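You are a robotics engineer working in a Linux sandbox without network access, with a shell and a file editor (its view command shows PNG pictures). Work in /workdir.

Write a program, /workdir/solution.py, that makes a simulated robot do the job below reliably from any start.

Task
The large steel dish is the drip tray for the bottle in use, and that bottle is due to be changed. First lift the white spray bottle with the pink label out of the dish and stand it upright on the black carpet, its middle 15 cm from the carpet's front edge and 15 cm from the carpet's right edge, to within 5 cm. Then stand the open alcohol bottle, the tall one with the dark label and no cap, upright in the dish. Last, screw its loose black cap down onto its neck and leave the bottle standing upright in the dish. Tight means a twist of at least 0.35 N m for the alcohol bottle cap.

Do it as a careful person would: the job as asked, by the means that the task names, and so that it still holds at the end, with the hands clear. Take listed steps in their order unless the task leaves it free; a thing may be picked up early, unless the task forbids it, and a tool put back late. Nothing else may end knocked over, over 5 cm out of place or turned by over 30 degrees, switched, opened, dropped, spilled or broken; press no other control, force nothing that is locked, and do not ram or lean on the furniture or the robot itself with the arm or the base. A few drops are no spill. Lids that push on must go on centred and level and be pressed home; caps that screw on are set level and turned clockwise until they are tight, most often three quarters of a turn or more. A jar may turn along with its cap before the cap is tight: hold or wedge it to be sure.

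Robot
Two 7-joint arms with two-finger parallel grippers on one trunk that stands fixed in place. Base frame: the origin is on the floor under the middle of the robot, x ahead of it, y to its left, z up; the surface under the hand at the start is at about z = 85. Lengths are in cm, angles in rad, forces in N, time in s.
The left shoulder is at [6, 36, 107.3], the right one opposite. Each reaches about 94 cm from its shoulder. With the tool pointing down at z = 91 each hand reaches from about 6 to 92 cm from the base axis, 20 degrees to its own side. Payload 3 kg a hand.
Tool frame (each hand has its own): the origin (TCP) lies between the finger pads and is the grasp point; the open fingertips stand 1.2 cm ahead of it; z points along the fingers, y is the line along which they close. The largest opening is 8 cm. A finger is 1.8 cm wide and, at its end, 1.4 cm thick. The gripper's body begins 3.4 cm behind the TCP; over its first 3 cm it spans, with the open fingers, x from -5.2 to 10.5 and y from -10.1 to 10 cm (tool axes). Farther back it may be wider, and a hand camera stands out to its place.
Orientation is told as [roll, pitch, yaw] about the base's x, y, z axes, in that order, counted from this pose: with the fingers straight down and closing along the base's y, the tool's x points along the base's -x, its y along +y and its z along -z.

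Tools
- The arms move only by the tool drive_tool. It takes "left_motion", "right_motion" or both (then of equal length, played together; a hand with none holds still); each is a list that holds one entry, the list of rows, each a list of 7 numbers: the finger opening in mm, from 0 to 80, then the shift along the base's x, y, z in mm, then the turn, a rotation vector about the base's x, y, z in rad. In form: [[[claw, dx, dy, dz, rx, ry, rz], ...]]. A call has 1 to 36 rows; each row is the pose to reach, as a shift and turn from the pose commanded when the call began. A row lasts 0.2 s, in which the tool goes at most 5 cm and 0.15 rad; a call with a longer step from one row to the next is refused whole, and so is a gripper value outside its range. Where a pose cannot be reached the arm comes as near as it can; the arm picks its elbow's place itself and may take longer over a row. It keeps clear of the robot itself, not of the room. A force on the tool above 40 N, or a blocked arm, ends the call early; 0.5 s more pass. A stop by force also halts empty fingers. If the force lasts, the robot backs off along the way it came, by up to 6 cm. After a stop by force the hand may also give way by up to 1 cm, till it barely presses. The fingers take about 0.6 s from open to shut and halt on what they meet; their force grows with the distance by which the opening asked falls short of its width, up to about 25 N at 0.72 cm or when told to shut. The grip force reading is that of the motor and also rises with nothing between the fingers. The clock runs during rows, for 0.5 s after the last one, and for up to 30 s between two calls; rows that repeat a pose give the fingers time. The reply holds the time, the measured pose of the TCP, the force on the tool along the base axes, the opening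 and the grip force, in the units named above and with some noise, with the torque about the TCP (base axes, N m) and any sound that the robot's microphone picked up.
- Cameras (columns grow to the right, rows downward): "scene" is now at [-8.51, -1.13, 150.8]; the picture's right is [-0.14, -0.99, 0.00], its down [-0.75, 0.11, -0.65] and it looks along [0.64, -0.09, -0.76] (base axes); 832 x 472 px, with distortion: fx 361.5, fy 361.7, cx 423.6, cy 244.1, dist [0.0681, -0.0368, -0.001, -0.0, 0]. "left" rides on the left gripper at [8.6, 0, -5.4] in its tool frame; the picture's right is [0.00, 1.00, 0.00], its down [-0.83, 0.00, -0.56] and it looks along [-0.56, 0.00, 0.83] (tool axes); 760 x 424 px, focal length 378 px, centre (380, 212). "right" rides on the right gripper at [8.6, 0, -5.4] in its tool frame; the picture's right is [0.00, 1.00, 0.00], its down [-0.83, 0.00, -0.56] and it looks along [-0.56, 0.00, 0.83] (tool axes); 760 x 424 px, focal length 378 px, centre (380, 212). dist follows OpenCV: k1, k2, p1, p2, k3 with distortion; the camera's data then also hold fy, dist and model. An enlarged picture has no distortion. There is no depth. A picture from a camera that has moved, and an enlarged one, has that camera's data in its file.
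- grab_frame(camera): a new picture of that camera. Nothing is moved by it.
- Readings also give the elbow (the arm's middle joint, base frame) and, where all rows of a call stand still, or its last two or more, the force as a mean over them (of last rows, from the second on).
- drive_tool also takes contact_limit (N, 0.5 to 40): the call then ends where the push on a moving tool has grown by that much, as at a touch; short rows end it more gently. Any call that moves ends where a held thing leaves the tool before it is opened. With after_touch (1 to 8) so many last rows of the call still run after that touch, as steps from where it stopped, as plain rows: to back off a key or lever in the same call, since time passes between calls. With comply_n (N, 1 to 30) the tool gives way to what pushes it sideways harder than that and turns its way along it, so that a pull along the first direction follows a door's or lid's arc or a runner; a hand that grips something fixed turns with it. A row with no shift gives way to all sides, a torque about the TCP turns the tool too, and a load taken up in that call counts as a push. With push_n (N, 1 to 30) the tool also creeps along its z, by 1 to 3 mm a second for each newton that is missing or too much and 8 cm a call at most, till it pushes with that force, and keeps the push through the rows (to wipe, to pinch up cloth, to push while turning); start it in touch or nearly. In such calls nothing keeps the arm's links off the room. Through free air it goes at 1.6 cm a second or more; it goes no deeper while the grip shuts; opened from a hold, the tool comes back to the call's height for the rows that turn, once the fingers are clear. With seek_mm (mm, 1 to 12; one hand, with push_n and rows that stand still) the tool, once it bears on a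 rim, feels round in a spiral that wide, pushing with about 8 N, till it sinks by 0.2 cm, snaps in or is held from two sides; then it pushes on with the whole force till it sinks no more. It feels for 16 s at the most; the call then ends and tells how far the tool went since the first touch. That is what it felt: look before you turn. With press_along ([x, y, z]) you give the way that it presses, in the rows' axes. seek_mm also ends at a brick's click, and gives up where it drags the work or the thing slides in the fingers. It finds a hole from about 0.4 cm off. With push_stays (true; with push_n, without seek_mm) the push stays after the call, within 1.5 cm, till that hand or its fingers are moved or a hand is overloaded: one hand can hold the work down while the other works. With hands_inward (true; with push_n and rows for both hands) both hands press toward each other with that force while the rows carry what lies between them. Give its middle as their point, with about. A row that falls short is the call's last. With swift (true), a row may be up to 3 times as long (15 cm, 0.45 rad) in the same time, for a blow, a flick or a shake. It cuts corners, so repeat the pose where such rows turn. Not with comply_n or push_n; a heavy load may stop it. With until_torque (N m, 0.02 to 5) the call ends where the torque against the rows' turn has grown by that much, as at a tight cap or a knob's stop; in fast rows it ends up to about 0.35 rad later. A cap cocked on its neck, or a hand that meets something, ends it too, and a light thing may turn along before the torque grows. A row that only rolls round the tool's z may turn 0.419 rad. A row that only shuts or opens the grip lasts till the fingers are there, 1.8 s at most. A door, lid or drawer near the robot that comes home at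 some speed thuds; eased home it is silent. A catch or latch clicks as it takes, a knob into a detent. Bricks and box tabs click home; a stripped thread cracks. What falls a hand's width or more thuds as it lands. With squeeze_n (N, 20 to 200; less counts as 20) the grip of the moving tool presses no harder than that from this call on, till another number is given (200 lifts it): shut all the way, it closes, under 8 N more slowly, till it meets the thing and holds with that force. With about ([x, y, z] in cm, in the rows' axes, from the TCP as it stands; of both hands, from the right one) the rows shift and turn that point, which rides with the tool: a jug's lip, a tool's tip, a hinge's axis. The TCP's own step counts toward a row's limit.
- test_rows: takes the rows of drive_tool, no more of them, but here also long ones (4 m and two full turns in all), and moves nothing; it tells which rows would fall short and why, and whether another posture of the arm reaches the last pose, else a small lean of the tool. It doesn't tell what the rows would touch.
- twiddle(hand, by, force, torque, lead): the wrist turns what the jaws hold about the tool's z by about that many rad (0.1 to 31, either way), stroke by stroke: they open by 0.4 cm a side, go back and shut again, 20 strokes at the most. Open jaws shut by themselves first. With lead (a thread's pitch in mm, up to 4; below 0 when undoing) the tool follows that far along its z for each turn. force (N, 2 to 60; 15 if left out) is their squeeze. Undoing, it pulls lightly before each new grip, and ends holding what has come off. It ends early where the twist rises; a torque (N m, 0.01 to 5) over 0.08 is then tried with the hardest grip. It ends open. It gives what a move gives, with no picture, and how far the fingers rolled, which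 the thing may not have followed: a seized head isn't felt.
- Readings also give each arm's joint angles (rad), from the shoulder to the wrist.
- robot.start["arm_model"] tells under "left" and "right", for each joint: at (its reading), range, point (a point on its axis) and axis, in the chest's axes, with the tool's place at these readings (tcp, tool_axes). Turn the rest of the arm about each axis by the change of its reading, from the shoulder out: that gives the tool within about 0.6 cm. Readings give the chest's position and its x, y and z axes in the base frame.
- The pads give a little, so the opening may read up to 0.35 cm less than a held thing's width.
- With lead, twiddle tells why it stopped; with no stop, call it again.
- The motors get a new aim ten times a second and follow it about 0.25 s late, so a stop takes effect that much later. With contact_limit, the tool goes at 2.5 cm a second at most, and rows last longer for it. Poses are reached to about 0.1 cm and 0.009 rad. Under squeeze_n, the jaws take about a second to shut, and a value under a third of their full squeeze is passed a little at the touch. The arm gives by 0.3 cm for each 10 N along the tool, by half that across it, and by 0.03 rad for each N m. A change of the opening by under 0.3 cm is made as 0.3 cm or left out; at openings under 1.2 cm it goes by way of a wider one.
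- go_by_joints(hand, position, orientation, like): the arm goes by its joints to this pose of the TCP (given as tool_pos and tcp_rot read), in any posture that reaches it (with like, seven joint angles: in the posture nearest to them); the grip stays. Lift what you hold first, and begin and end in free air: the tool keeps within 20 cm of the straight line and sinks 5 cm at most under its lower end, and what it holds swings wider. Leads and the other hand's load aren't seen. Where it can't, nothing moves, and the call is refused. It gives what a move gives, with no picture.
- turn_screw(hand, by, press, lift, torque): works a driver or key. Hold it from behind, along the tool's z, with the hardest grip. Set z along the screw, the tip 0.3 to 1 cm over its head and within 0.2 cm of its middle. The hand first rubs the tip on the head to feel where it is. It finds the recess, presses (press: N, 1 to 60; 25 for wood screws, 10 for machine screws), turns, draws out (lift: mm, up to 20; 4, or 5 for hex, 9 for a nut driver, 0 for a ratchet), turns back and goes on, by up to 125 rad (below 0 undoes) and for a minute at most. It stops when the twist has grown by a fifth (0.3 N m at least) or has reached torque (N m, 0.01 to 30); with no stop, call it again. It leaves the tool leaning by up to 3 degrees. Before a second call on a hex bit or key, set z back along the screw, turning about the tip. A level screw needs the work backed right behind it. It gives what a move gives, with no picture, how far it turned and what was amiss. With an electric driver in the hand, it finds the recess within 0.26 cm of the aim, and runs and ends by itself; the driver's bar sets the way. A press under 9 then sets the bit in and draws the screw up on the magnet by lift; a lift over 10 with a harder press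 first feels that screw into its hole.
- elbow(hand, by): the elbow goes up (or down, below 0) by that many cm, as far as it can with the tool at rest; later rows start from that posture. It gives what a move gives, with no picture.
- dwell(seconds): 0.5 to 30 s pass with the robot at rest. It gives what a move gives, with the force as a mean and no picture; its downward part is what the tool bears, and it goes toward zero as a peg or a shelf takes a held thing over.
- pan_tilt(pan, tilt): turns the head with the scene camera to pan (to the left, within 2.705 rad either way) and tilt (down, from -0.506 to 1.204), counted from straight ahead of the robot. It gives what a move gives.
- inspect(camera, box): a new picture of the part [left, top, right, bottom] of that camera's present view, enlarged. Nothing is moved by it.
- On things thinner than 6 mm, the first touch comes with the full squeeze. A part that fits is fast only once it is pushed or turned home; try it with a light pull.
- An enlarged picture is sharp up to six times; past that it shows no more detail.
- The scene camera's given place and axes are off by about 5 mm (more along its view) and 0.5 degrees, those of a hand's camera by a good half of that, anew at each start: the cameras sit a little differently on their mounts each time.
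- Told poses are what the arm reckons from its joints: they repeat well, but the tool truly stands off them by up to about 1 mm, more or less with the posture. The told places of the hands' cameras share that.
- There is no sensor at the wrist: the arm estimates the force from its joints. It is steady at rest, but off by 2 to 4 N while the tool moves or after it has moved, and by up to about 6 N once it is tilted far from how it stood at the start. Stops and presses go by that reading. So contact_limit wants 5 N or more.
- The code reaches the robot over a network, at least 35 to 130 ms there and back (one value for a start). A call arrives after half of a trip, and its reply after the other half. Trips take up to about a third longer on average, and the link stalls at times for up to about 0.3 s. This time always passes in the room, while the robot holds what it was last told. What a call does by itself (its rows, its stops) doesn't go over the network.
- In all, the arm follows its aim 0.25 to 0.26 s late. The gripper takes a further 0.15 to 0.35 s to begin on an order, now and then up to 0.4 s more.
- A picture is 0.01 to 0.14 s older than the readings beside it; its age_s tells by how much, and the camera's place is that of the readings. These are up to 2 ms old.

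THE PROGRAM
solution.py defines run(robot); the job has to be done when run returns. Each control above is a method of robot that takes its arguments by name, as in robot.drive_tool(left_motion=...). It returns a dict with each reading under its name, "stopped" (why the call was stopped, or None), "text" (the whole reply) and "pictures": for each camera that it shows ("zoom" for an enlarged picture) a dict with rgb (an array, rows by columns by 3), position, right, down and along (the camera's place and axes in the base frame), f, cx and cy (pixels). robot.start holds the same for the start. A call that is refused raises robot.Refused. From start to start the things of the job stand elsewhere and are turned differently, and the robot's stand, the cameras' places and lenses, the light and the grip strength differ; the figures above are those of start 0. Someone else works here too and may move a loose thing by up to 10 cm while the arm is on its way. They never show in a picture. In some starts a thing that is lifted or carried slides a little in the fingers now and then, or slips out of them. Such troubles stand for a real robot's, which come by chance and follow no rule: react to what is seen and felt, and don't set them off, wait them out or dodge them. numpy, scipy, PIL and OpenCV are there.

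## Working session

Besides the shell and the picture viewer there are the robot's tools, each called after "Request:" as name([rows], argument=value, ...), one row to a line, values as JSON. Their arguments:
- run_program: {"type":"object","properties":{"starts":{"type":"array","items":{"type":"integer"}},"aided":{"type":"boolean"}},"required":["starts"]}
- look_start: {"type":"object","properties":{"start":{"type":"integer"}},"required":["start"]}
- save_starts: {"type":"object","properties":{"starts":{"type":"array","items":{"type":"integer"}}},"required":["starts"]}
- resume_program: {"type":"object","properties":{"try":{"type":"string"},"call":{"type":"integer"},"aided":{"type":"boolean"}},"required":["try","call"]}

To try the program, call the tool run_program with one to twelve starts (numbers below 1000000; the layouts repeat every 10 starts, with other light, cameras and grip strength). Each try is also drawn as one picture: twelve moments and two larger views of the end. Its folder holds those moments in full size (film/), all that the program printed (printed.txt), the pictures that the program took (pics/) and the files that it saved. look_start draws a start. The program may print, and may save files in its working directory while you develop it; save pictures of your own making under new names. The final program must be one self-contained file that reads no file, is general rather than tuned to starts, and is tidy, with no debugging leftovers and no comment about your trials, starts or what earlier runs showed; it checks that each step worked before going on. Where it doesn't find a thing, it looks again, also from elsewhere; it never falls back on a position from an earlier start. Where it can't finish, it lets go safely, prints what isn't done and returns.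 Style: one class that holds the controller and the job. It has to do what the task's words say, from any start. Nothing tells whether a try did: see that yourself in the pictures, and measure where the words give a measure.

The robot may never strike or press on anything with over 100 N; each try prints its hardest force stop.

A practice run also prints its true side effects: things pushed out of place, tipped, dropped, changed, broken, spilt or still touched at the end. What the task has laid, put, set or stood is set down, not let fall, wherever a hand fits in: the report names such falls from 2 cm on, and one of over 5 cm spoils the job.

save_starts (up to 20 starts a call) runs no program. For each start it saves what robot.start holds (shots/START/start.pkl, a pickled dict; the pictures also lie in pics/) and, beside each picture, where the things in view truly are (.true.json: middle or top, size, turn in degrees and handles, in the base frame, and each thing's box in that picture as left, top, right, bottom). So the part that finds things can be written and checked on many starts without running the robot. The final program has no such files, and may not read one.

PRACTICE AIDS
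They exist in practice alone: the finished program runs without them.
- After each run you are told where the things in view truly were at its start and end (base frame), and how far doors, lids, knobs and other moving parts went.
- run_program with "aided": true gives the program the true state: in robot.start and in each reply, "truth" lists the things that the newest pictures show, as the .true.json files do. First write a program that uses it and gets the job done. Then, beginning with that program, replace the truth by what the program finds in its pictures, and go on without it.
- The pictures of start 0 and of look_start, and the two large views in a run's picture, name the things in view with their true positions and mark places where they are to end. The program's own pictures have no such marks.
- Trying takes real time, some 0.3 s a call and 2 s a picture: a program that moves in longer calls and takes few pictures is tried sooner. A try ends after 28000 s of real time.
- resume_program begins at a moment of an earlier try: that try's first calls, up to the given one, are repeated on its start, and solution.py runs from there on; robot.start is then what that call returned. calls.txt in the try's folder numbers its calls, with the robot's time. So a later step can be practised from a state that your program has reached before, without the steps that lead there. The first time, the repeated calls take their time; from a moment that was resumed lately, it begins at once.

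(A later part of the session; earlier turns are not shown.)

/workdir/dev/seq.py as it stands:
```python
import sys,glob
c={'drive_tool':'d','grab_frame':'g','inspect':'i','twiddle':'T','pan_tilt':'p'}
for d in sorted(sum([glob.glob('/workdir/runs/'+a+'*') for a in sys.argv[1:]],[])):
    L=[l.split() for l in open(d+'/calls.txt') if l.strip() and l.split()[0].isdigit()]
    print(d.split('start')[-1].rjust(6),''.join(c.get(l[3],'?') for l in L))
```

View /workdir/runs/034_start208/film.png

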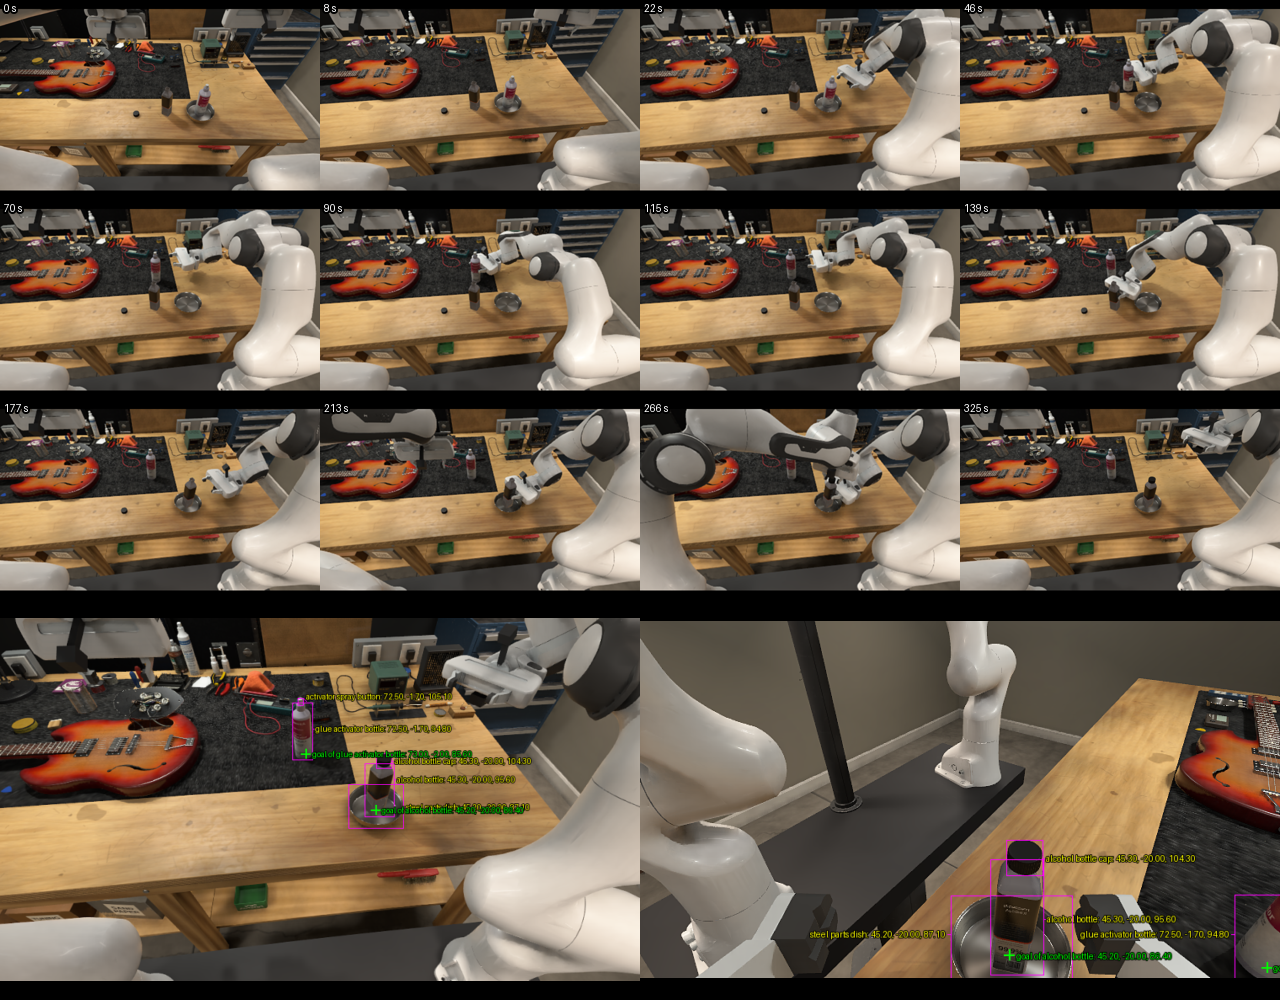

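```bash
cd /workdir; ls runs/034_start204/pics | grep png | tail -n 26 | tr '\n' ' '; python - <<'EOF'
from PIL import Image, ImageDraw
import glob,os
def sheet(files,out,cols=4,w=380):
    ims=[Image.open(f).convert('RGB') for f in files]
    h=int(w*424/760)
    S=Image.new('RGB',(cols*w,((len(ims)+cols-1)//cols)*h))
    for k,(f,i) in enumerate(zip(files,ims)):
        i=i.resize((w,h)); ImageDraw.Draw(i).text((3,3),f.split('/')[1][9:]+' '+os.path.basename(f),fill='yellow'); S.paste(i,((k%cols)*w,(k//cols)*h))
    S.save(out)
a=[f'runs/034_start208/pics/{n}_zoom.png' for n in ('040','045','050','052')]
b=sorted(glob.glob('runs/034_start204/pics/*.png'))
b=b[-20:-8]
sheet(a+b,'dev/sheet_034.png')
EOF
```

```text
120_zoom.png 122_right.png 124_right.png 131_left.png 134_left.png 136_left.png 137_zoom.png 140_left.png 142_left.png 145_left.png 146_left.png 150_left.png 160_zoom.png 161_zoom.png 162_left.png 165_left.png 167_left.png 168_left.png 172_left.png 174_left.png 177_left.png 210_zoom.png 215_zoom.png 216_zoom.png 217_zoom.png 218_zoom.png 
```

View /workdir/dev/sheet_034.png

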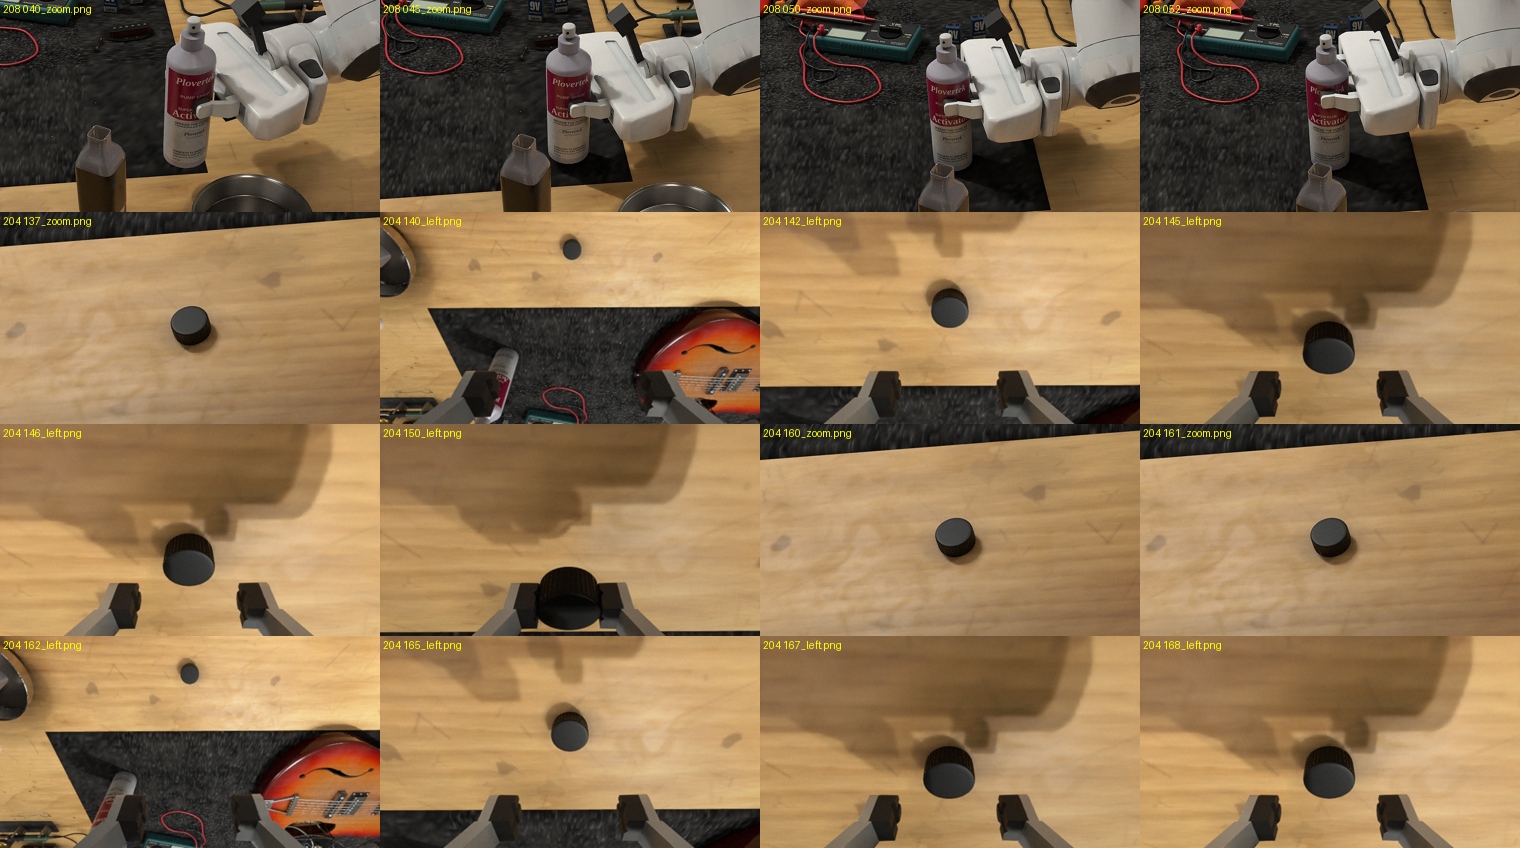

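Request:
run_program(starts=[770,771,772,773,774,775,776,777,778,779,55555,999998])

```text
start 770: the program ran to its end; ended at 291 s after 165 calls; force stops 0; side effects: none; picture: runs/035_start770/film.png
truly, at the start (base frame, cm): glue activator bottle middle [35.2, -20.0, 95.6], turned -90.0 degrees; black bench carpet top [64.0, 5.0, 85.6], turned -90.0 degrees; alcohol bottle middle [33.6, 2.9, 94.2], turned 76.0 degrees; parts dish top [35.2, -20.0, 86.4], turned -90.0 degrees; activator spray button middle [35.2, -20.0, 105.9], slid to -0.0 (shut 0.0, open 0.4)
truly, at the end (base frame, cm): glue activator bottle middle [62.3, -1.7, 94.8], turned -118.0 degrees; black bench carpet top [64.0, 5.0, 85.6], turned -90.0 degrees; alcohol bottle middle [35.1, -19.9, 95.6], turned 122.0 degrees; parts dish top [35.2, -20.0, 86.4], turned -90.0 degrees; alcohol bottle cap middle [35.1, -19.9, 104.3], turned 5.0 degrees; steel parts dish middle [35.2, -20.0, 87.1], turned -90.0 degrees; activator spray button middle [62.3, -1.7, 105.1], slid to -0.0 (shut 0.0, open 0.4); cored solder wire middle [77.7, -34.9, 85.1], turned -87.0 degrees; soldering iron middle [83.5, -37.8, 88.9], turned -90.0 degrees
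truly, parts that move: activator spray button slides from 0 (shut) to 4 (open) mm: -0 at the start, -0 to -0 on the way, -0 at the end; multimeter dial turns from 0 (shut) to 180 (open) degrees: 0 at the start, 0 to 0 on the way, 0 at the end
Done.

start 771: the program ran to its end; ended at 288 s after 158 calls; force stops 0; side effects: none; picture: runs/035_start771/film.png
truly, at the start (base frame, cm): glue activator bottle middle [35.2, -25.0, 95.6], turned -90.0 degrees; black bench carpet top [64.0, 0.0, 85.6], turned -90.0 degrees; alcohol bottle middle [35.1, -12.8, 94.2], turned 58.0 degrees; parts dish top [35.2, -25.0, 86.4], turned -90.0 degrees; activator spray button middle [35.2, -25.0, 105.9], slid to -0.0 (shut 0.0, open 0.4); steel parts dish middle [35.2, -25.0, 87.1], turned -90.0 degrees; alcohol bottle cap middle [35.0, 10.0, 85.8], turned -90.0 degrees
truly, at the end (base frame, cm): glue activator bottle middle [62.4, -6.4, 94.8], turned -118.0 degrees; black bench carpet top [64.0, 0.0, 85.6], turned -90.0 degrees; alcohol bottle middle [35.4, -25.2, 95.6], turned 15.0 degrees; parts dish top [35.2, -25.0, 86.4], turned -90.0 degrees; alcohol bottle cap middle [35.4, -25.2, 104.3], turned -4.0 degrees; activator spray button middle [62.4, -6.4, 105.1], slid to -0.0 (shut 0.0, open 0.4); steel parts dish middle [35.2, -25.0, 87.1], turned -90.0 degrees; cored solder wire middle [77.6, -39.9, 85.1], turned -87.0 degrees; soldering iron middle [83.5, -42.8, 88.9], turned -90.0 degrees
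truly, parts that move: activator spray button slides from 0 (shut) to 4 (open) mm: -0 at the start, -0 to -0 on the way, -0 at the end; multimeter dial turns from 0 (shut) to 180 (open) degrees: 0 at the start, 0 to 0 on the way, 0 at the end
Done.

start 772: the program ran to its end; ended at 340 s after 187 calls; force stops 0; side effects: none; picture: runs/035_start772/film.png
truly, at the start (base frame, cm): glue activator bottle middle [40.2, -20.0, 95.6], turned -90.0 degrees; black bench carpet top [69.0, 5.0, 85.6], turned -90.0 degrees; alcohol bottle middle [41.8, -1.4, 94.2], turned -106.0 degrees; parts dish top [40.2, -20.0, 86.4], turned -90.0 degrees; activator spray button middle [40.2, -20.0, 105.9], slid to -0.0 (shut 0.0, open 0.4); steel parts dish middle [40.2, -20.0, 87.1], turned -90.0 degrees; alcohol bottle cap middle [40.0, 15.0, 85.8], turned -90.0 degrees
truly, at the end (base frame, cm): glue activator bottle middle [68.1, -1.3, 94.8], turned -115.0 degrees; black bench carpet top [69.0, 5.0, 85.6], turned -90.0 degrees; alcohol bottle middle [40.1, -19.9, 95.6], turned -53.0 degrees; parts dish top [40.2, -20.0, 86.4], turned -90.0 degrees; alcohol bottle cap middle [40.1, -19.9, 104.3], turned 6.0 degrees; steel parts dish middle [40.2, -20.0, 87.1], turned -90.0 degrees; activator spray button middle [68.1, -1.3, 105.1], slid to -0.0 (shut 0.0, open 0.4)
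truly, parts that move: activator spray button slides from 0 (shut) to 4 (open) mm: -0 at the start, -0 to -0 on the way, -0 at the end; multimeter dial turns from 0 (shut) to 180 (open) degrees: 0 at the start, 0 to 0 on the way, 0 at the end
Done.

start 773: the program ran to its end; ended at 290 s after 176 calls; force stops 0; side effects: none; picture: runs/035_start773/film.png
truly, at the start (base frame, cm): glue activator bottle middle [35.2, -20.0, 95.6], turned -90.0 degrees; black bench carpet top [64.0, 5.0, 85.6], turned -90.0 degrees; alcohol bottle middle [34.2, 1.3, 94.2], turned -150.0 degrees; parts dish top [35.2, -20.0, 86.4], turned -90.0 degrees; activator spray button middle [35.2, -20.0, 105.9], slid to -0.0 (shut 0.0, open 0.4); steel parts dish middle [35.2, -20.0, 87.1], turned -90.0 degrees; alcohol bottle cap middle [35.0, 15.0, 85.8], turned -90.0 degrees
truly, at the end (base frame, cm): glue activator bottle middle [62.9, -1.5, 94.8], turned -118.0 degrees; black bench carpet top [64.0, 5.0, 85.6], turned -90.0 degrees; alcohol bottle middle [35.2, -20.0, 95.6], turned -153.0 degrees; parts dish top [35.2, -20.0, 86.4], turned -90.0 degrees; alcohol bottle cap middle [35.2, -20.0, 104.3], turned 2.0 degrees; steel parts dish middle [35.2, -20.0, 87.1], turned -90.0 degrees; activator spray button middle [62.9, -1.5, 105.1], slid to -0.0 (shut 0.0, open 0.4); soldering iron middle [83.5, -37.8, 88.9], turned -90.0 degrees
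truly, parts that move: activator spray button slides from 0 (shut) to 4 (open) mm: -0 at the start, -0 to -0 on the way, -0 at the end; multimeter dial turns from 0 (shut) to 180 (open) degrees: 0 at the start, 0 to 0 on the way, 0 at the end
Done.

start 774: the program ran to its end; ended at 295 s after 173 calls; force stops 0; side effects: none; picture: runs/035_start774/film.png
truly, at the start (base frame, cm): glue activator bottle middle [40.2, -20.0, 95.6], turned -90.0 degrees; black bench carpet top [69.0, 5.0, 85.6], turned -90.0 degrees; alcohol bottle middle [42.3, 9.0, 94.2], turned 73.0 degrees; parts dish top [40.2, -20.0, 86.4], turned -90.0 degrees; activator spray button middle [40.2, -20.0, 105.9], slid to -0.0 (shut 0.0, open 0.4); alcohol bottle cap middle [40.0, 15.0, 85.8], turned -90.0 degrees; steel parts dish middle [40.2, -20.0, 87.1], turned -90.0 degrees
truly, at the end (base frame, cm): glue activator bottle middle [67.6, -1.3, 94.8], turned -118.0 degrees; black bench carpet top [69.0, 5.0, 85.6], turned -90.0 degrees; alcohol bottle middle [40.2, -19.8, 95.6], turned 123.0 degrees; parts dish top [40.2, -20.0, 86.4], turned -90.0 degrees; alcohol bottle cap middle [40.2, -19.8, 104.3], turned 17.0 degrees; steel parts dish middle [40.2, -20.0, 87.1], turned -90.0 degrees; activator spray button middle [67.6, -1.3, 105.1], slid to -0.0 (shut 0.0, open 0.4)
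truly, parts that move: activator spray button slides from 0 (shut) to 4 (open) mm: -0 at the start, -0 to -0 on the way, -0 at the end; multimeter dial turns from 0 (shut) to 180 (open) degrees: 0 at the start, 0 to 0 on the way, 0 at the end
Done.

start 775: the program ran to its end; ended at 334 s after 176 calls; force stops 0; side effects: none; picture: runs/035_start775/film.png
truly, at the start (base frame, cm): glue activator bottle middle [45.2, -20.0, 95.6], turned -90.0 degrees; black bench carpet top [74.0, 5.0, 85.6], turned -90.0 degrees; alcohol bottle middle [45.8, -7.5, 94.2], turned 170.0 degrees; parts dish top [45.2, -20.0, 86.4], turned -90.0 degrees; activator spray button middle [45.2, -20.0, 105.9], slid to -0.0 (shut 0.0, open 0.4); steel parts dish middle [45.2, -20.0, 87.1], turned -90.0 degrees; alcohol bottle cap middle [45.0, 15.0, 85.8], turned -90.0 degrees
truly, at the end (base frame, cm): glue activator bottle middle [72.8, -1.7, 94.8], turned -116.0 degrees; black bench carpet top [74.0, 5.0, 85.6], turned -90.0 degrees; alcohol bottle middle [44.9, -20.0, 95.6], turned -147.0 degrees; parts dish top [45.2, -20.0, 86.4], turned -90.0 degrees; alcohol bottle cap middle [44.9, -20.0, 104.3], turned 12.0 degrees; steel parts dish middle [45.2, -20.0, 87.1], turned -90.0 degrees; activator spray button middle [72.8, -1.7, 105.1], slid to -0.0 (shut 0.0, open 0.4)
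truly, parts that move: activator spray button slides from 0 (shut) to 4 (open) mm: -0 at the start, -0 to -0 on the way, -0 at the end; multimeter dial turns from 0 (shut) to 180 (open) degrees: 0 at the start, 0 to 0 on the way, 0 at the end
Done.

start 776: the program ran to its end; ended at 293 s after 170 calls; force stops 0; side effects: none; picture: runs/035_start776/film.png
truly, at the start (base frame, cm): glue activator bottle middle [40.2, -25.0, 95.6], turned -90.0 degrees; black bench carpet top [69.0, 0.0, 85.6], turned -90.0 degrees; alcohol bottle middle [39.6, -4.7, 94.2], turned 60.0 degrees; parts dish top [40.2, -25.0, 86.4], turned -90.0 degrees; activator spray button middle [40.2, -25.0, 105.9], slid to -0.0 (shut 0.0, open 0.4); grey jack lead middle [83.5, 40.5, 89.4]; steel parts dish middle [40.2, -25.0, 87.1], turned -90.0 degrees; alcohol bottle cap middle [40.0, 10.0, 85.8], turned -90.0 degrees; test lead middle [90.5, 9.9, 86.3]; cored solder wire middle [82.7, -39.9, 85.1], turned -87.0 degrees; thin ground lead middle [82.0, 45.2, 88.4]
truly, at the end (base frame, cm): glue activator bottle middle [67.6, -6.3, 94.8], turned -118.0 degrees; black bench carpet top [69.0, 0.0, 85.6], turned -90.0 degrees; alcohol bottle middle [40.1, -25.1, 95.6], turned 21.0 degrees; parts dish top [40.2, -25.0, 86.4], turned -90.0 degrees; alcohol bottle cap middle [40.1, -25.1, 104.3], turned 5.0 degrees; steel parts dish middle [40.2, -25.0, 87.1], turned -90.0 degrees; activator spray button middle [67.6, -6.3, 105.1], slid to -0.0 (shut 0.0, open 0.4)
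truly, parts that move: activator spray button slides from 0 (shut) to 4 (open) mm: -0 at the start, -0 to -0 on the way, -0 at the end; multimeter dial turns from 0 (shut) to 180 (open) degrees: 0 at the start, 0 to 0 on the way, 0 at the end
Done.

start 777: the program ran to its end; ended at 323 s after 192 calls; force stops 0; side effects: none; picture: runs/035_start777/film.png
truly, at the start (base frame, cm): glue activator bottle middle [40.2, -20.0, 95.6], turned -90.0 degrees; black bench carpet top [69.0, 5.0, 85.6], turned -90.0 degrees; alcohol bottle middle [40.1, 8.9, 94.2], turned -16.0 degrees; parts dish top [40.2, -20.0, 86.4], turned -90.0 degrees; activator spray button middle [40.2, -20.0, 105.9], slid to -0.0 (shut 0.0, open 0.4); steel parts dish middle [40.2, -20.0, 87.1], turned -90.0 degrees
truly, at the end (base frame, cm): glue activator bottle middle [67.9, -1.6, 94.8], turned -118.0 degrees; black bench carpet top [69.0, 5.0, 85.6], turned -90.0 degrees; alcohol bottle middle [40.3, -20.0, 95.6], turned 22.0 degrees; parts dish top [40.2, -20.0, 86.4], turned -90.0 degrees; alcohol bottle cap middle [40.3, -20.0, 104.3], turned 3.0 degrees; steel parts dish middle [40.2, -20.0, 87.1], turned -90.0 degrees; activator spray button middle [67.9, -1.6, 105.1], slid to -0.0 (shut 0.0, open 0.4)
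truly, parts that move: activator spray button slides from 0 (shut) to 4 (open) mm: -0 at the start, -0 to -0 on the way, -0 at the end; multimeter dial turns from 0 (shut) to 180 (open) degrees: 0 at the start, 0 to 0 on the way, 0 at the end
Done.

start 778: the program ran to its end; ended at 282 s after 166 calls; force stops 0; side effects: none; picture: runs/035_start778/film.png
truly, at the start (base frame, cm): glue activator bottle middle [45.2, -20.0, 95.6], turned -90.0 degrees; black bench carpet top [74.0, 5.0, 85.6], turned -90.0 degrees; alcohol bottle middle [46.3, -1.9, 94.2], turned 148.0 degrees; parts dish top [45.2, -20.0, 86.4], turned -90.0 degrees; activator spray button middle [45.2, -20.0, 105.9], slid to -0.0 (shut 0.0, open 0.4); alcohol bottle cap middle [45.0, 15.0, 85.8], turned -90.0 degrees; steel parts dish middle [45.2, -20.0, 87.1], turned -90.0 degrees
truly, at the end (base frame, cm): glue activator bottle middle [72.5, -1.5, 94.8], turned -118.0 degrees; black bench carpet top [74.0, 5.0, 85.6], turned -90.0 degrees; alcohol bottle middle [45.1, -20.1, 95.6], turned 106.0 degrees; parts dish top [45.2, -20.0, 86.4], turned -90.0 degrees; alcohol bottle cap middle [45.1, -20.1, 104.3], turned 2.0 degrees; steel parts dish middle [45.2, -20.0, 87.1], turned -90.0 degrees; activator spray button middle [72.5, -1.5, 105.1], slid to -0.0 (shut 0.0, open 0.4)
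truly, parts that move: activator spray button slides from 0 (shut) to 4 (open) mm: -0 at the start, -0 to -0 on the way, -0 at the end; multimeter dial turns from 0 (shut) to 180 (open) degrees: 0 at the start, 0 to 0 on the way, 0 at the end
Done.

start 779: the program ran to its end; ended at 283 s after 162 calls; force stops 0; side effects: none; picture: runs/035_start779/film.png
truly, at the start (base frame, cm): glue activator bottle middle [45.2, -20.0, 95.6], turned -90.0 degrees; black bench carpet top [74.0, 5.0, 85.6], turned -90.0 degrees; alcohol bottle middle [43.8, -0.4, 94.2], turned 69.0 degrees; parts dish top [45.2, -20.0, 86.4], turned -90.0 degrees; activator spray button middle [45.2, -20.0, 105.9], slid to -0.0 (shut 0.0, open 0.4); steel parts dish middle [45.2, -20.0, 87.1], turned -90.0 degrees; alcohol bottle cap middle [45.0, 15.0, 85.8], turned -90.0 degrees
truly, at the end (base frame, cm): glue activator bottle middle [72.3, -1.7, 94.8], turned -118.0 degrees; black bench carpet top [74.0, 5.0, 85.6], turned -90.0 degrees; alcohol bottle middle [45.2, -19.7, 95.6], turned 27.0 degrees; parts dish top [45.2, -20.0, 86.4], turned -90.0 degrees; alcohol bottle cap middle [45.2, -19.7, 104.3], turned 4.0 degrees; steel parts dish middle [45.2, -20.0, 87.1], turned -90.0 degrees; activator spray button middle [72.3, -1.7, 105.1], slid to -0.0 (shut 0.0, open 0.4)
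truly, parts that move: activator spray button slides from 0 (shut) to 4 (open) mm: -0 at the start, -0 to -0 on the way, -0 at the end; multimeter dial turns from 0 (shut) to 180 (open) degrees: 0 at the start, 0 to 0 on the way, 0 at the end
Done.

start 55555: the program ran to its end; ended at 273 s after 161 calls; force stops 0; side effects: none; picture: runs/035_start55555/film.png
truly, at the start (base frame, cm): glue activator bottle middle [45.2, -20.0, 95.6], turned -90.0 degrees; black bench carpet top [74.0, 5.0, 85.6], turned -90.0 degrees; alcohol bottle middle [45.8, -7.5, 94.2], turned 170.0 degrees; parts dish top [45.2, -20.0, 86.4], turned -90.0 degrees; activator spray button middle [45.2, -20.0, 105.9], slid to -0.0 (shut 0.0, open 0.4); alcohol bottle cap middle [45.0, 15.0, 85.8], turned -90.0 degrees; steel parts dish middle [45.2, -20.0, 87.1], turned -90.0 degrees
truly, at the end (base frame, cm): glue activator bottle middle [71.8, -1.1, 94.8], turned -118.0 degrees; black bench carpet top [74.0, 5.0, 85.6], turned -90.0 degrees; alcohol bottle middle [45.2, -20.0, 95.6], turned -154.0 degrees; parts dish top [45.2, -20.0, 86.4], turned -90.0 degrees; alcohol bottle cap middle [45.2, -20.0, 104.3], turned 7.0 degrees; steel parts dish middle [45.2, -20.0, 87.1], turned -90.0 degrees; activator spray button middle [71.8, -1.1, 105.1], slid to -0.0 (shut 0.0, open 0.4)
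truly, parts that move: activator spray button slides from 0 (shut) to 4 (open) mm: -0 at the start, -0 to -0 on the way, -0 at the end; multimeter dial turns from 0 (shut) to 180 (open) degrees: 0 at the start, 0 to 0 on the way, 0 at the end
Done.

start 999998: the program ran to its end; ended at 292 s after 170 calls; force stops 0; side effects: none; picture: runs/035_start999998/film.png
truly, at the start (base frame, cm): glue activator bottle middle [45.2, -20.0, 95.6], turned -90.0 degrees; black bench carpet top [74.0, 5.0, 85.6], turned -90.0 degrees; alcohol bottle middle [46.3, -1.9, 94.2], turned 148.0 degrees; parts dish top [45.2, -20.0, 86.4], turned -90.0 degrees; activator spray button middle [45.2, -20.0, 105.9], slid to -0.0 (shut 0.0, open 0.4); alcohol bottle cap middle [45.0, 15.0, 85.8], turned -90.0 degrees; steel parts dish middle [45.2, -20.0, 87.1], turned -90.0 degrees
truly, at the end (base frame, cm): glue activator bottle middle [72.5, -1.4, 94.8], turned -118.0 degrees; black bench carpet top [74.0, 5.0, 85.6], turned -90.0 degrees; alcohol bottle middle [45.4, -20.1, 95.6], turned 107.0 degrees; parts dish top [45.2, -20.0, 86.4], turned -90.0 degrees; alcohol bottle cap middle [45.4, -20.1, 104.3], turned -4.0 degrees; steel parts dish middle [45.2, -20.0, 87.1], turned -90.0 degrees; activator spray button middle [72.5, -1.4, 105.1], slid to -0.0 (shut 0.0, open 0.4)
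truly, parts that move: activator spray button slides from 0 (shut) to 4 (open) mm: -0 at the start, -0 to -0 on the way, -0 at the end; multimeter dial turns from 0 (shut) to 180 (open) degrees: 0 at the start, 0 to 0 on the way, 0 at the end
Done.
```

```bash
cd /workdir; python dev/seq.py 035_
```

```text
 55555 pddggggigigiiidiidgdgiddiidididididididididididdddddgiiiddiidgdgddidididididiididddddidgigidgdgddddgdgdgidgdgdggdddgdgdgddddTddddddddddddddddddddddddddddidddiiii
   770 pddggggigigiiidiidgdgiddiidididididididididididdddddgiiiddiidgdgddididididididididiididddddidgigidgdgddddgdgdgidgdgdggdddgdgdgdddTdddddddddddddddddddddddddddidddiiii
   771 pddggggigigiiidiidgdgiddiidididididididididididdddddgiiiddiidgdgddidididididiididddddidgigidgdgddddgdgdgidgdgdggdddgdgdgdddTddddddddddddddddddddddddddidddiiii
   772 pddggggigigiiidiidgdgiddiidididdddddgidgdgddiidididididididididididididdddddgiiiddiidgdgddididididididididiididddddidgigidgdgddddgdgdgidgdgdggdddgdgdgdddTdddddddddddddddddddddddddidddiiii
   773 pddggggigigiiidiidgdgiddiidididididididididididdddddgiiiiddiidgdgddididididididididiididddddidddddddidgigidgdgddddgdgdgidgdgdggdddgdgdgddddTddddddddddddddddddddddddddddidddiiii
   774 pddggggigigiiidiidgdgiddiidididididididididididididdddddgiiiddiidgdgddididididididididididiididddddidgigidgdgddddgdgdgidgdgdggdddgdgdgdddTdddddddddddddddddddddddddddidddiiii
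   775 pddggggigigiiidiidgdgiddiidididididididididididididdddddgiiiddiidgdgddidididididiididddddidgigidgdgddddgdgdgidgdgdggdddgdgdgddddTddddddddddddddddTddddddddddddddddddddddidddiiii
   776 pddggggigigiiidiidgdgiddiidididididididididididididdddddgiiiddiidgdgddididididididididiididddddidgigidgdgddddgdgdgidgdgdggdddgdgdgddddTdddddddddddddddddddddddddddidddiiii
   777 pddggggigigiiidiidgdgiddiidididididididididididididdddddgiiiddiidgdgddididididididididididiididddddidgigidgdgddddgdgdgidgdgdggdddgddddddddiidgdgdggdddgdgdgddddTddddddddddddddddddddddddidddiiii
   778 pddggggigigiiidiidgdgiddiidididididididididididdddddgiiiddiidgdgddididididididididiididddddidgigidgdgddddgdgdgidgdgdggdddgdgdgddddTdddddddddddddddddddddddddddidddiiii
   779 pddggggigigiiidiidgdgiddiidididididididididididdddddgiiiddiidgdgddididididididididiididddddidgigidgdgddddgdgdgidgdgdggdddgdgdgddddTdddddddddddddddddddddddidddiiii
999998 pddggggigigiiidiidgdgiddiidididididididididididididdddddgiiiddiidgdgddididididididididiididddddidgigidgdgddddgdgdgidgdgdggdddgdgdgddddTdddddddddddddddddddddddddddidddiiii
```

```bash
cd /workdir; python - <<'EOF'
from PIL import Image, ImageDraw
import glob,os
def sheet(files,out,cols=4,w=380):
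    ims=[Image.open(f).convert('RGB') for f in files]
    h=int(w*424/760)
    S=Image.new('RGB',(cols*w,((len(ims)+cols-1)//cols)*h))
    for k,(f,i) in enumerate(zip(files,ims)):
        i=i.resize((w,h)); ImageDraw.Draw(i).text((3,3),f.split('/')[1][9:]+' '+os.path.basename(f),fill='yellow'); S.paste(i,((k%cols)*w,(k//cols)*h))
    S.save(out)
def pics(s): return sorted(glob.glob(f'runs/035_start{s}/pics/*.png'))
a=pics(772); i=[k for k,f in enumerate(a) if f.endswith('right.png')][3]
b=pics(773); j=[k for k,f in enumerate(b) if f.endswith('right.png')][7]
c=pics(777)
sheet(a[i+3:i+7]+b[j-4:j]+c[-16:-12],'dev/sheet_035.png')
EOF
for s in 035_start775 034_start200 035_start779; do echo $s; awk '/twiddle/{n=NR} {l[NR]=$0} END{for(i=n;i<=NR-10;i++) printf "%s | ", l[i]; print ""}' runs/$s/calls.txt | sed 's/ s drive_tool//g'; done
```

```text
035_start775
146 285.4 s twiddle | 147 287.3 | 148 289.1 | 149 290.4 | 150 291.8 | 151 292.8 | 152 294.6 | 153 296.0 | 154 297.4 | 155 298.7 | 156 300.5 | 157 301.8 | 158 303.2 | 159 304.6 | 160 305.9 | 161 307.3 | 162 309.0 | 163 314.8 | 164 316.6 | 165 318.0 | 166 319.9 | 
034_start200
148 280.4 s twiddle | 149 282.3 | 150 284.1 | 151 285.4 | 152 286.8 | 153 288.1 | 154 289.5 | 155 290.8 | 156 292.2 | 157 293.6 | 158 294.5 | 159 296.4 | 160 297.7 | 161 299.1 | 162 300.4 | 163 302.2 | 164 303.5 | 165 304.9 | 166 306.2 | 167 307.6 | 168 308.9 | 169 310.7 | 170 316.6 | 171 318.5 | 172 319.8 | 173 321.2 | 
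035_start779
131 228.5 s twiddle | 132 230.6 | 133 232.6 | 134 234.0 | 135 235.4 | 136 236.4 | 137 238.3 | 138 239.8 | 139 241.2 | 140 242.6 | 141 244.4 | 142 245.8 | 143 247.3 | 144 248.7 | 145 250.1 | 146 251.6 | 147 253.4 | 148 258.2 | 149 264.3 | 150 266.2 | 151 267.6 | 152 269.0 | 
```

View /workdir/dev/sheet_035.png

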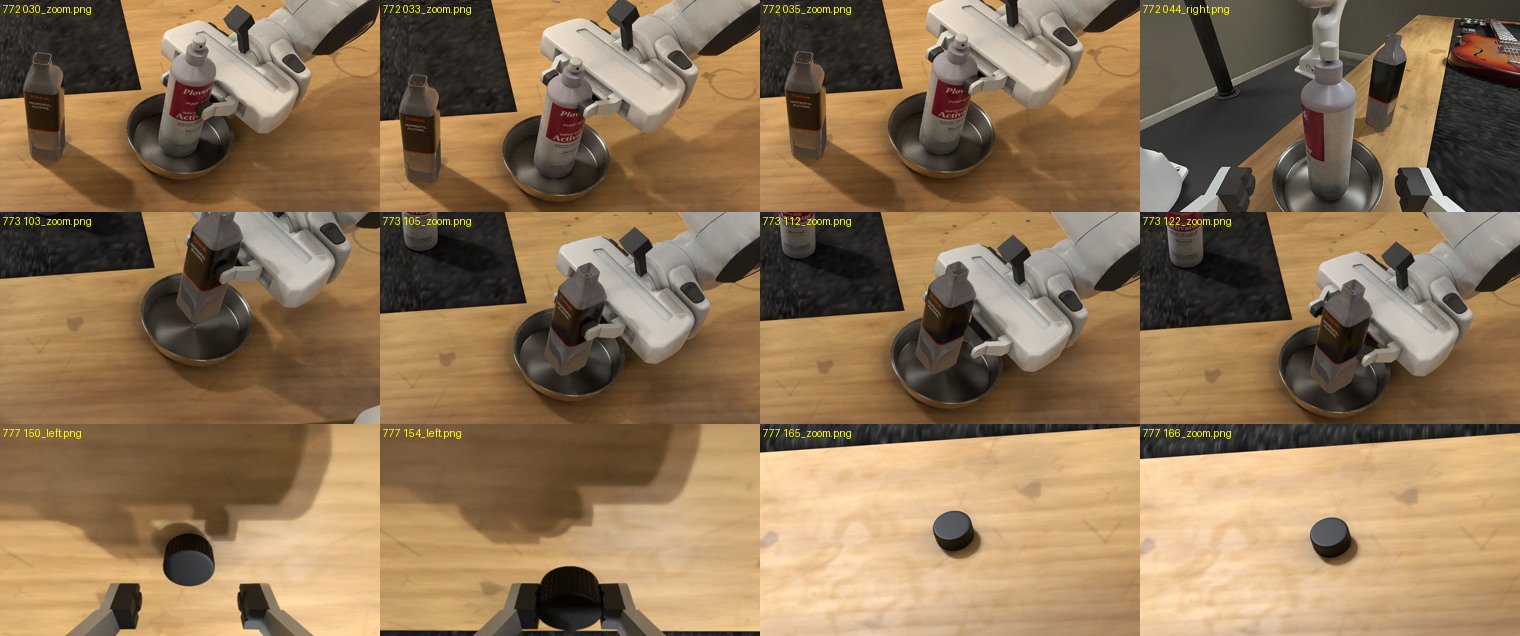

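```bash
cd /workdir; cp solution.py dev/final.py; cat > solution.py <<'EOF'
def run(robot):
    def m(r): return (r['left_moment'][2] - r['right_moment'][2]) / 2
    r = robot.drive_tool(left_motion=[[[48, 0, 0, 0, 0, 0, 0]] * 4])
    base = m(r)
    r = robot.drive_tool(left_motion=[[[0, 0, 0, 0, 0, 0, 0]] * 4])
    print('gaps', r['left_finger_gap'], r['right_finger_gap'], 'force', r['left_finger_force'], 'base', round(base, 3))
    out = []
    for k in range(22):
        r = robot.drive_tool(left_motion=[[[0, 0, 0, 0, 0, 0, 0.02]] * 4])
        out.append(round(m(r) - base, 2))
    print('undoing twist, steps of 0.02 rad:', out)
EOF
```

```text
(no output)
```

Request:
resume_program(try="035_start775", call=156)

```text
start 775: the program ran to its end; ended at 334 s after 24 calls; force stops 0; side effects: alcohol is still touched; alcohol/cap is still touched; picture: runs/036_start775/film.png
truly, at the start (base frame, cm): glue activator bottle middle [45.2, -20.0, 95.6], turned -90.0 degrees; black bench carpet top [74.0, 5.0, 85.6], turned -90.0 degrees; alcohol bottle middle [45.8, -7.5, 94.2], turned 170.0 degrees; parts dish top [45.2, -20.0, 86.4], turned -90.0 degrees; activator spray button middle [45.2, -20.0, 105.9], slid to -0.0 (shut 0.0, open 0.4); steel parts dish middle [45.2, -20.0, 87.1], turned -90.0 degrees; alcohol bottle cap middle [45.0, 15.0, 85.8], turned -90.0 degrees
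truly, at the end (base frame, cm): glue activator bottle middle [72.8, -1.7, 94.8], turned -116.0 degrees; black bench carpet top [74.0, 5.0, 85.6], turned -90.0 degrees; alcohol bottle middle [44.9, -20.0, 95.7], turned -145.0 degrees; parts dish top [45.2, -20.0, 86.4], turned -90.0 degrees; alcohol bottle cap middle [45.1, -20.1, 104.4], turned 30.0 degrees; steel parts dish middle [45.2, -20.0, 87.1], turned -90.0 degrees
truly, parts that move: activator spray button slides from 0 (shut) to 4 (open) mm: -0 at the start, -0 to -0 on the way, -0 at the end; multimeter dial turns from 0 (shut) to 180 (open) degrees: 0 at the start, 0 to 0 on the way, 0 at the end
gaps 3.22 4.55 force 28.1 base 0.44
undoing twist, steps of 0.02 rad: [-0.26, -0.62, -0.61, -0.56, -0.56, -0.49, -0.59, -0.72, -0.72, -0.74, -0.69, -0.8, -0.86, -0.8, -0.69, -0.79, -0.8, -0.57, -0.57, -0.5, -0.57, -0.61]
```

Request:
resume_program(try="034_start200", call=163)

```text
start 200: the program ran to its end; ended at 335 s after 24 calls; force stops 0; side effects: alcohol is still touched; alcohol/cap is still touched; picture: runs/037_start200/film.png
truly, at the start (base frame, cm): glue activator bottle middle [35.2, -20.0, 95.6], turned -90.0 degrees; black bench carpet top [64.0, 5.0, 85.6], turned -90.0 degrees; alcohol bottle middle [33.6, 2.9, 94.2], turned 76.0 degrees; parts dish top [35.2, -20.0, 86.4], turned -90.0 degrees; activator spray button middle [35.2, -20.0, 105.9], slid to -0.0 (shut 0.0, open 0.4); cored solder wire middle [77.6, -34.9, 85.1], turned -87.0 degrees; soldering iron middle [83.5, -37.8, 88.9], turned -90.0 degrees; alcohol bottle cap middle [35.0, 15.0, 85.8], turned -90.0 degrees; grey jack lead middle [78.5, 45.5, 89.4]; test lead middle [85.5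, 14.9, 86.3]; steel parts dish middle [35.2, -20.0, 87.1], turned -90.0 degrees; soldering iron cradle middle [83.5, -39.8, 87.3], turned -90.0 degrees
truly, at the end (base frame, cm): glue activator bottle middle [62.3, -1.3, 94.8], turned -118.0 degrees; black bench carpet top [64.0, 5.0, 85.6], turned -90.0 degrees; alcohol bottle middle [35.0, -19.9, 95.6], turned 126.0 degrees; parts dish top [35.2, -20.0, 86.4], turned -90.0 degrees; alcohol bottle cap middle [35.0, -19.9, 104.3], turned 34.0 degrees; steel parts dish middle [35.2, -20.0, 87.1], turned -90.0 degrees
truly, parts that move: activator spray button slides from 0 (shut) to 4 (open) mm: -0 at the start, -0 to -0 on the way, -0 at the end; multimeter dial turns from 0 (shut) to 180 (open) degrees: 0 at the start, 0 to 0 on the way, 0 at the end
gaps 3.19 4.53 force 28.9 base -0.155
undoing twist, steps of 0.02 rad: [-0.19, -0.42, -0.57, -0.54, -0.6, -0.62, -0.59, -0.56, -0.54, -0.48, -0.4, -0.35, -0.31, -0.29, -0.25, -0.23, -0.18, -0.16, -0.19, -0.19, -0.07, -0.02]
```

Request:
resume_program(try="035_start779", call=141)

```text
start 779: the program ran to its end; ended at 279 s after 24 calls; force stops 0; side effects: alcohol is still touched; alcohol/cap is still touched; picture: runs/038_start779/film.png
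truly, at the start (base frame, cm): glue activator bottle middle [45.2, -20.0, 95.6], turned -90.0 degrees; black bench carpet top [74.0, 5.0, 85.6], turned -90.0 degrees; alcohol bottle middle [43.8, -0.4, 94.2], turned 69.0 degrees; parts dish top [45.2, -20.0, 86.4], turned -90.0 degrees; activator spray button middle [45.2, -20.0, 105.9], slid to -0.0 (shut 0.0, open 0.4); steel parts dish middle [45.2, -20.0, 87.1], turned -90.0 degrees; alcohol bottle cap middle [45.0, 15.0, 85.8], turned -90.0 degrees
truly, at the end (base frame, cm): glue activator bottle middle [72.3, -1.7, 94.8], turned -118.0 degrees; black bench carpet top [74.0, 5.0, 85.6], turned -90.0 degrees; alcohol bottle middle [45.2, -19.7, 95.6], turned 27.0 degrees; parts dish top [45.2, -20.0, 86.4], turned -90.0 degrees; alcohol bottle cap middle [45.2, -19.7, 104.3], turned 29.0 degrees; steel parts dish middle [45.2, -20.0, 87.1], turned -90.0 degrees
truly, parts that move: activator spray button slides from 0 (shut) to 4 (open) mm: -0 at the start, -0 to -0 on the way, -0 at the end; multimeter dial turns from 0 (shut) to 180 (open) degrees: 0 at the start, 0 to 0 on the way, 0 at the end
gaps 3.21 4.54 force 41.2 base -0.09
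undoing twist, steps of 0.02 rad: [-0.23, -0.5, -0.65, -0.67, -0.58, -0.57, -0.53, -0.52, -0.49, -0.49, -0.4, -0.36, -0.35, -0.23, -0.24, -0.3, -0.26, -0.21, -0.23, -0.2, -0.15, -0.06]
```

```bash
cd /workdir; cp dev/final.py solution.py; md5sum solution.py runs/035_start779/solution.py
```

```text
15e43cad084b88f7620deb62118e2253  solution.py
15e43cad084b88f7620deb62118e2253  runs/035_start779/solution.py
```

```bash
cd /workdir; cat > solution.py <<'EOF'
def run(robot):
    def show(tag, r):
        print(tag, 'Lz %.2f Rz %.2f' % (r['left_moment'][2], r['right_moment'][2]), 'FL', [round(x) for x in r['left_ft_force']],
              'FR', [round(x) for x in r['right_ft_force']], 'yaw %.3f' % r['left_tcp_rot'][2], 'q7 %.2f' % r['left_joint angles'][6], r['stopped'] or '')
    show('start', robot.start)
    show('open', robot.drive_tool(left_motion=[[[48, 0, 0, 0, 0, 0, 0]] * 4]))
    show('back', robot.drive_tool(left_motion=[[[48, 0, 0, 0, 0, 0, -0.15], [48, 0, 0, 0, 0, 0, -0.3], [48, 0, 0, 0, 0, 0, -0.45]] + [[48, 0, 0, 0, 0, 0, -0.5]] * 3]))
    show('free', robot.drive_tool(left_motion=[[[48, 0, 0, 0, 0, 0, 0.04]] * 4]))
    show('shut', robot.drive_tool(left_motion=[[[0, 0, 0, 0, 0, 0, 0]] * 4]))
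    for k in range(16):
        show(k, robot.drive_tool(left_motion=[[[0, 0, 0, 0.02 if k > 5 else 0, 0, 0, 0.02 if k < 6 else 0.06]] * 4]))
    show('open', robot.drive_tool(left_motion=[[[48, 0, 0, 0, 0, 0, 0]] * 4]))
EOF
```

```text
(no output)
```

Request:
resume_program(try="035_start775", call=156)

```text
start 775: the program ran to its end; ended at 331 s after 21 calls; force stops 0; side effects: alcohol is still touched; picture: runs/039_start775/film.png
truly, at the start (base frame, cm): glue activator bottle middle [45.2, -20.0, 95.6], turned -90.0 degrees; black bench carpet top [74.0, 5.0, 85.6], turned -90.0 degrees; alcohol bottle middle [45.8, -7.5, 94.2], turned 170.0 degrees; parts dish top [45.2, -20.0, 86.4], turned -90.0 degrees; activator spray button middle [45.2, -20.0, 105.9], slid to -0.0 (shut 0.0, open 0.4); steel parts dish middle [45.2, -20.0, 87.1], turned -90.0 degrees; alcohol bottle cap middle [45.0, 15.0, 85.8], turned -90.0 degrees
truly, at the end (base frame, cm): glue activator bottle middle [72.8, -1.7, 94.8], turned -116.0 degrees; black bench carpet top [74.0, 5.0, 85.6], turned -90.0 degrees; alcohol bottle middle [44.9, -20.1, 95.7], turned -147.0 degrees; parts dish top [45.2, -20.0, 86.4], turned -90.0 degrees; alcohol bottle cap middle [45.0, -20.2, 104.4], turned 46.0 degrees; steel parts dish middle [45.2, -20.0, 87.1], turned -90.0 degrees
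truly, parts that move: activator spray button slides from 0 (shut) to 4 (open) mm: -0 at the start, -0 to -0 on the way, -0 at the end
start Lz 0.29 Rz -0.60 FL [1, 0, 0] FR [0, 0, -5] yaw -0.803 q7 0.25 
open Lz 0.30 Rz -0.58 FL [1, 0, 0] FR [0, 0, -5] yaw -0.803 q7 0.25 
back Lz 0.02 Rz -0.57 FL [0, -1, -2] FR [0, 0, -5] yaw -1.302 q7 -0.23 
free Lz 0.01 Rz -0.58 FL [0, -2, -2] FR [0, 0, -5] yaw -1.267 q7 -0.20 
shut Lz -0.01 Rz -0.56 FL [-1, -2, -2] FR [0, 0, -5] yaw -1.267 q7 -0.20 
0 Lz -0.18 Rz -0.30 FL [-1, -2, -1] FR [0, 1, -5] yaw -1.257 q7 -0.19 
1 Lz -0.47 Rz 0.03 FL [-1, -2, -2] FR [0, 2, -5] yaw -1.238 q7 -0.17 
2 Lz -0.45 Rz 0.05 FL [0, -2, -2] FR [-1, 2, -5] yaw -1.220 q7 -0.15 
3 Lz -0.44 Rz 0.19 FL [0, -1, -2] FR [0, 3, -4] yaw -1.201 q7 -0.13 
4 Lz -0.39 Rz 0.18 FL [0, -1, -2] FR [0, 2, -4] yaw -1.180 q7 -0.11 
5 Lz -0.41 Rz 0.22 FL [0, -1, 0] FR [0, 3, -4] yaw -1.161 q7 -0.10 
6 Lz -0.47 Rz 0.30 FL [1, 0, -1] FR [0, 2, -4] yaw -1.107 q7 -0.04 
7 Lz -0.44 Rz 0.35 FL [1, -1, -2] FR [0, 3, -4] yaw -1.047 q7 0.01 
8 Lz -0.50 Rz 0.31 FL [2, 0, -3] FR [0, 3, -4] yaw -0.986 q7 0.07 
9 Lz -0.29 Rz 0.19 FL [1, 0, -3] FR [0, 3, -4] yaw -0.920 q7 0.14 
10 Lz -0.23 Rz -0.04 FL [1, -1, -3] FR [-1, 3, -4] yaw -0.859 q7 0.20 
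11 Lz -0.25 Rz -0.16 FL [2, -2, -1] FR [1, 2, -4] yaw -0.793 q7 0.26 
12 Lz 0.00 Rz -0.24 FL [1, -3, -1] FR [0, 4, -5] yaw -0.733 q7 0.32 
13 Lz -0.09 Rz -0.37 FL [1, -3, -1] FR [-1, 7, -4] yaw -0.670 q7 0.37 
14 Lz 0.11 Rz -0.34 FL [-1, -2, 2] FR [2, 1, -5] yaw -0.605 q7 0.44 
15 Lz 0.14 Rz -0.54 FL [1, -3, 0] FR [-3, 5, -4] yaw -0.544 q7 0.50 
open Lz 0.09 Rz -0.55 FL [2, -1, 0] FR [-1, 2, -3] yaw -0.545 q7 0.50
```

```bash
cd /workdir; cp dev/final.py solution.py; md5sum solution.py
```

```text
15e43cad084b88f7620deb62118e2253  solution.py
```

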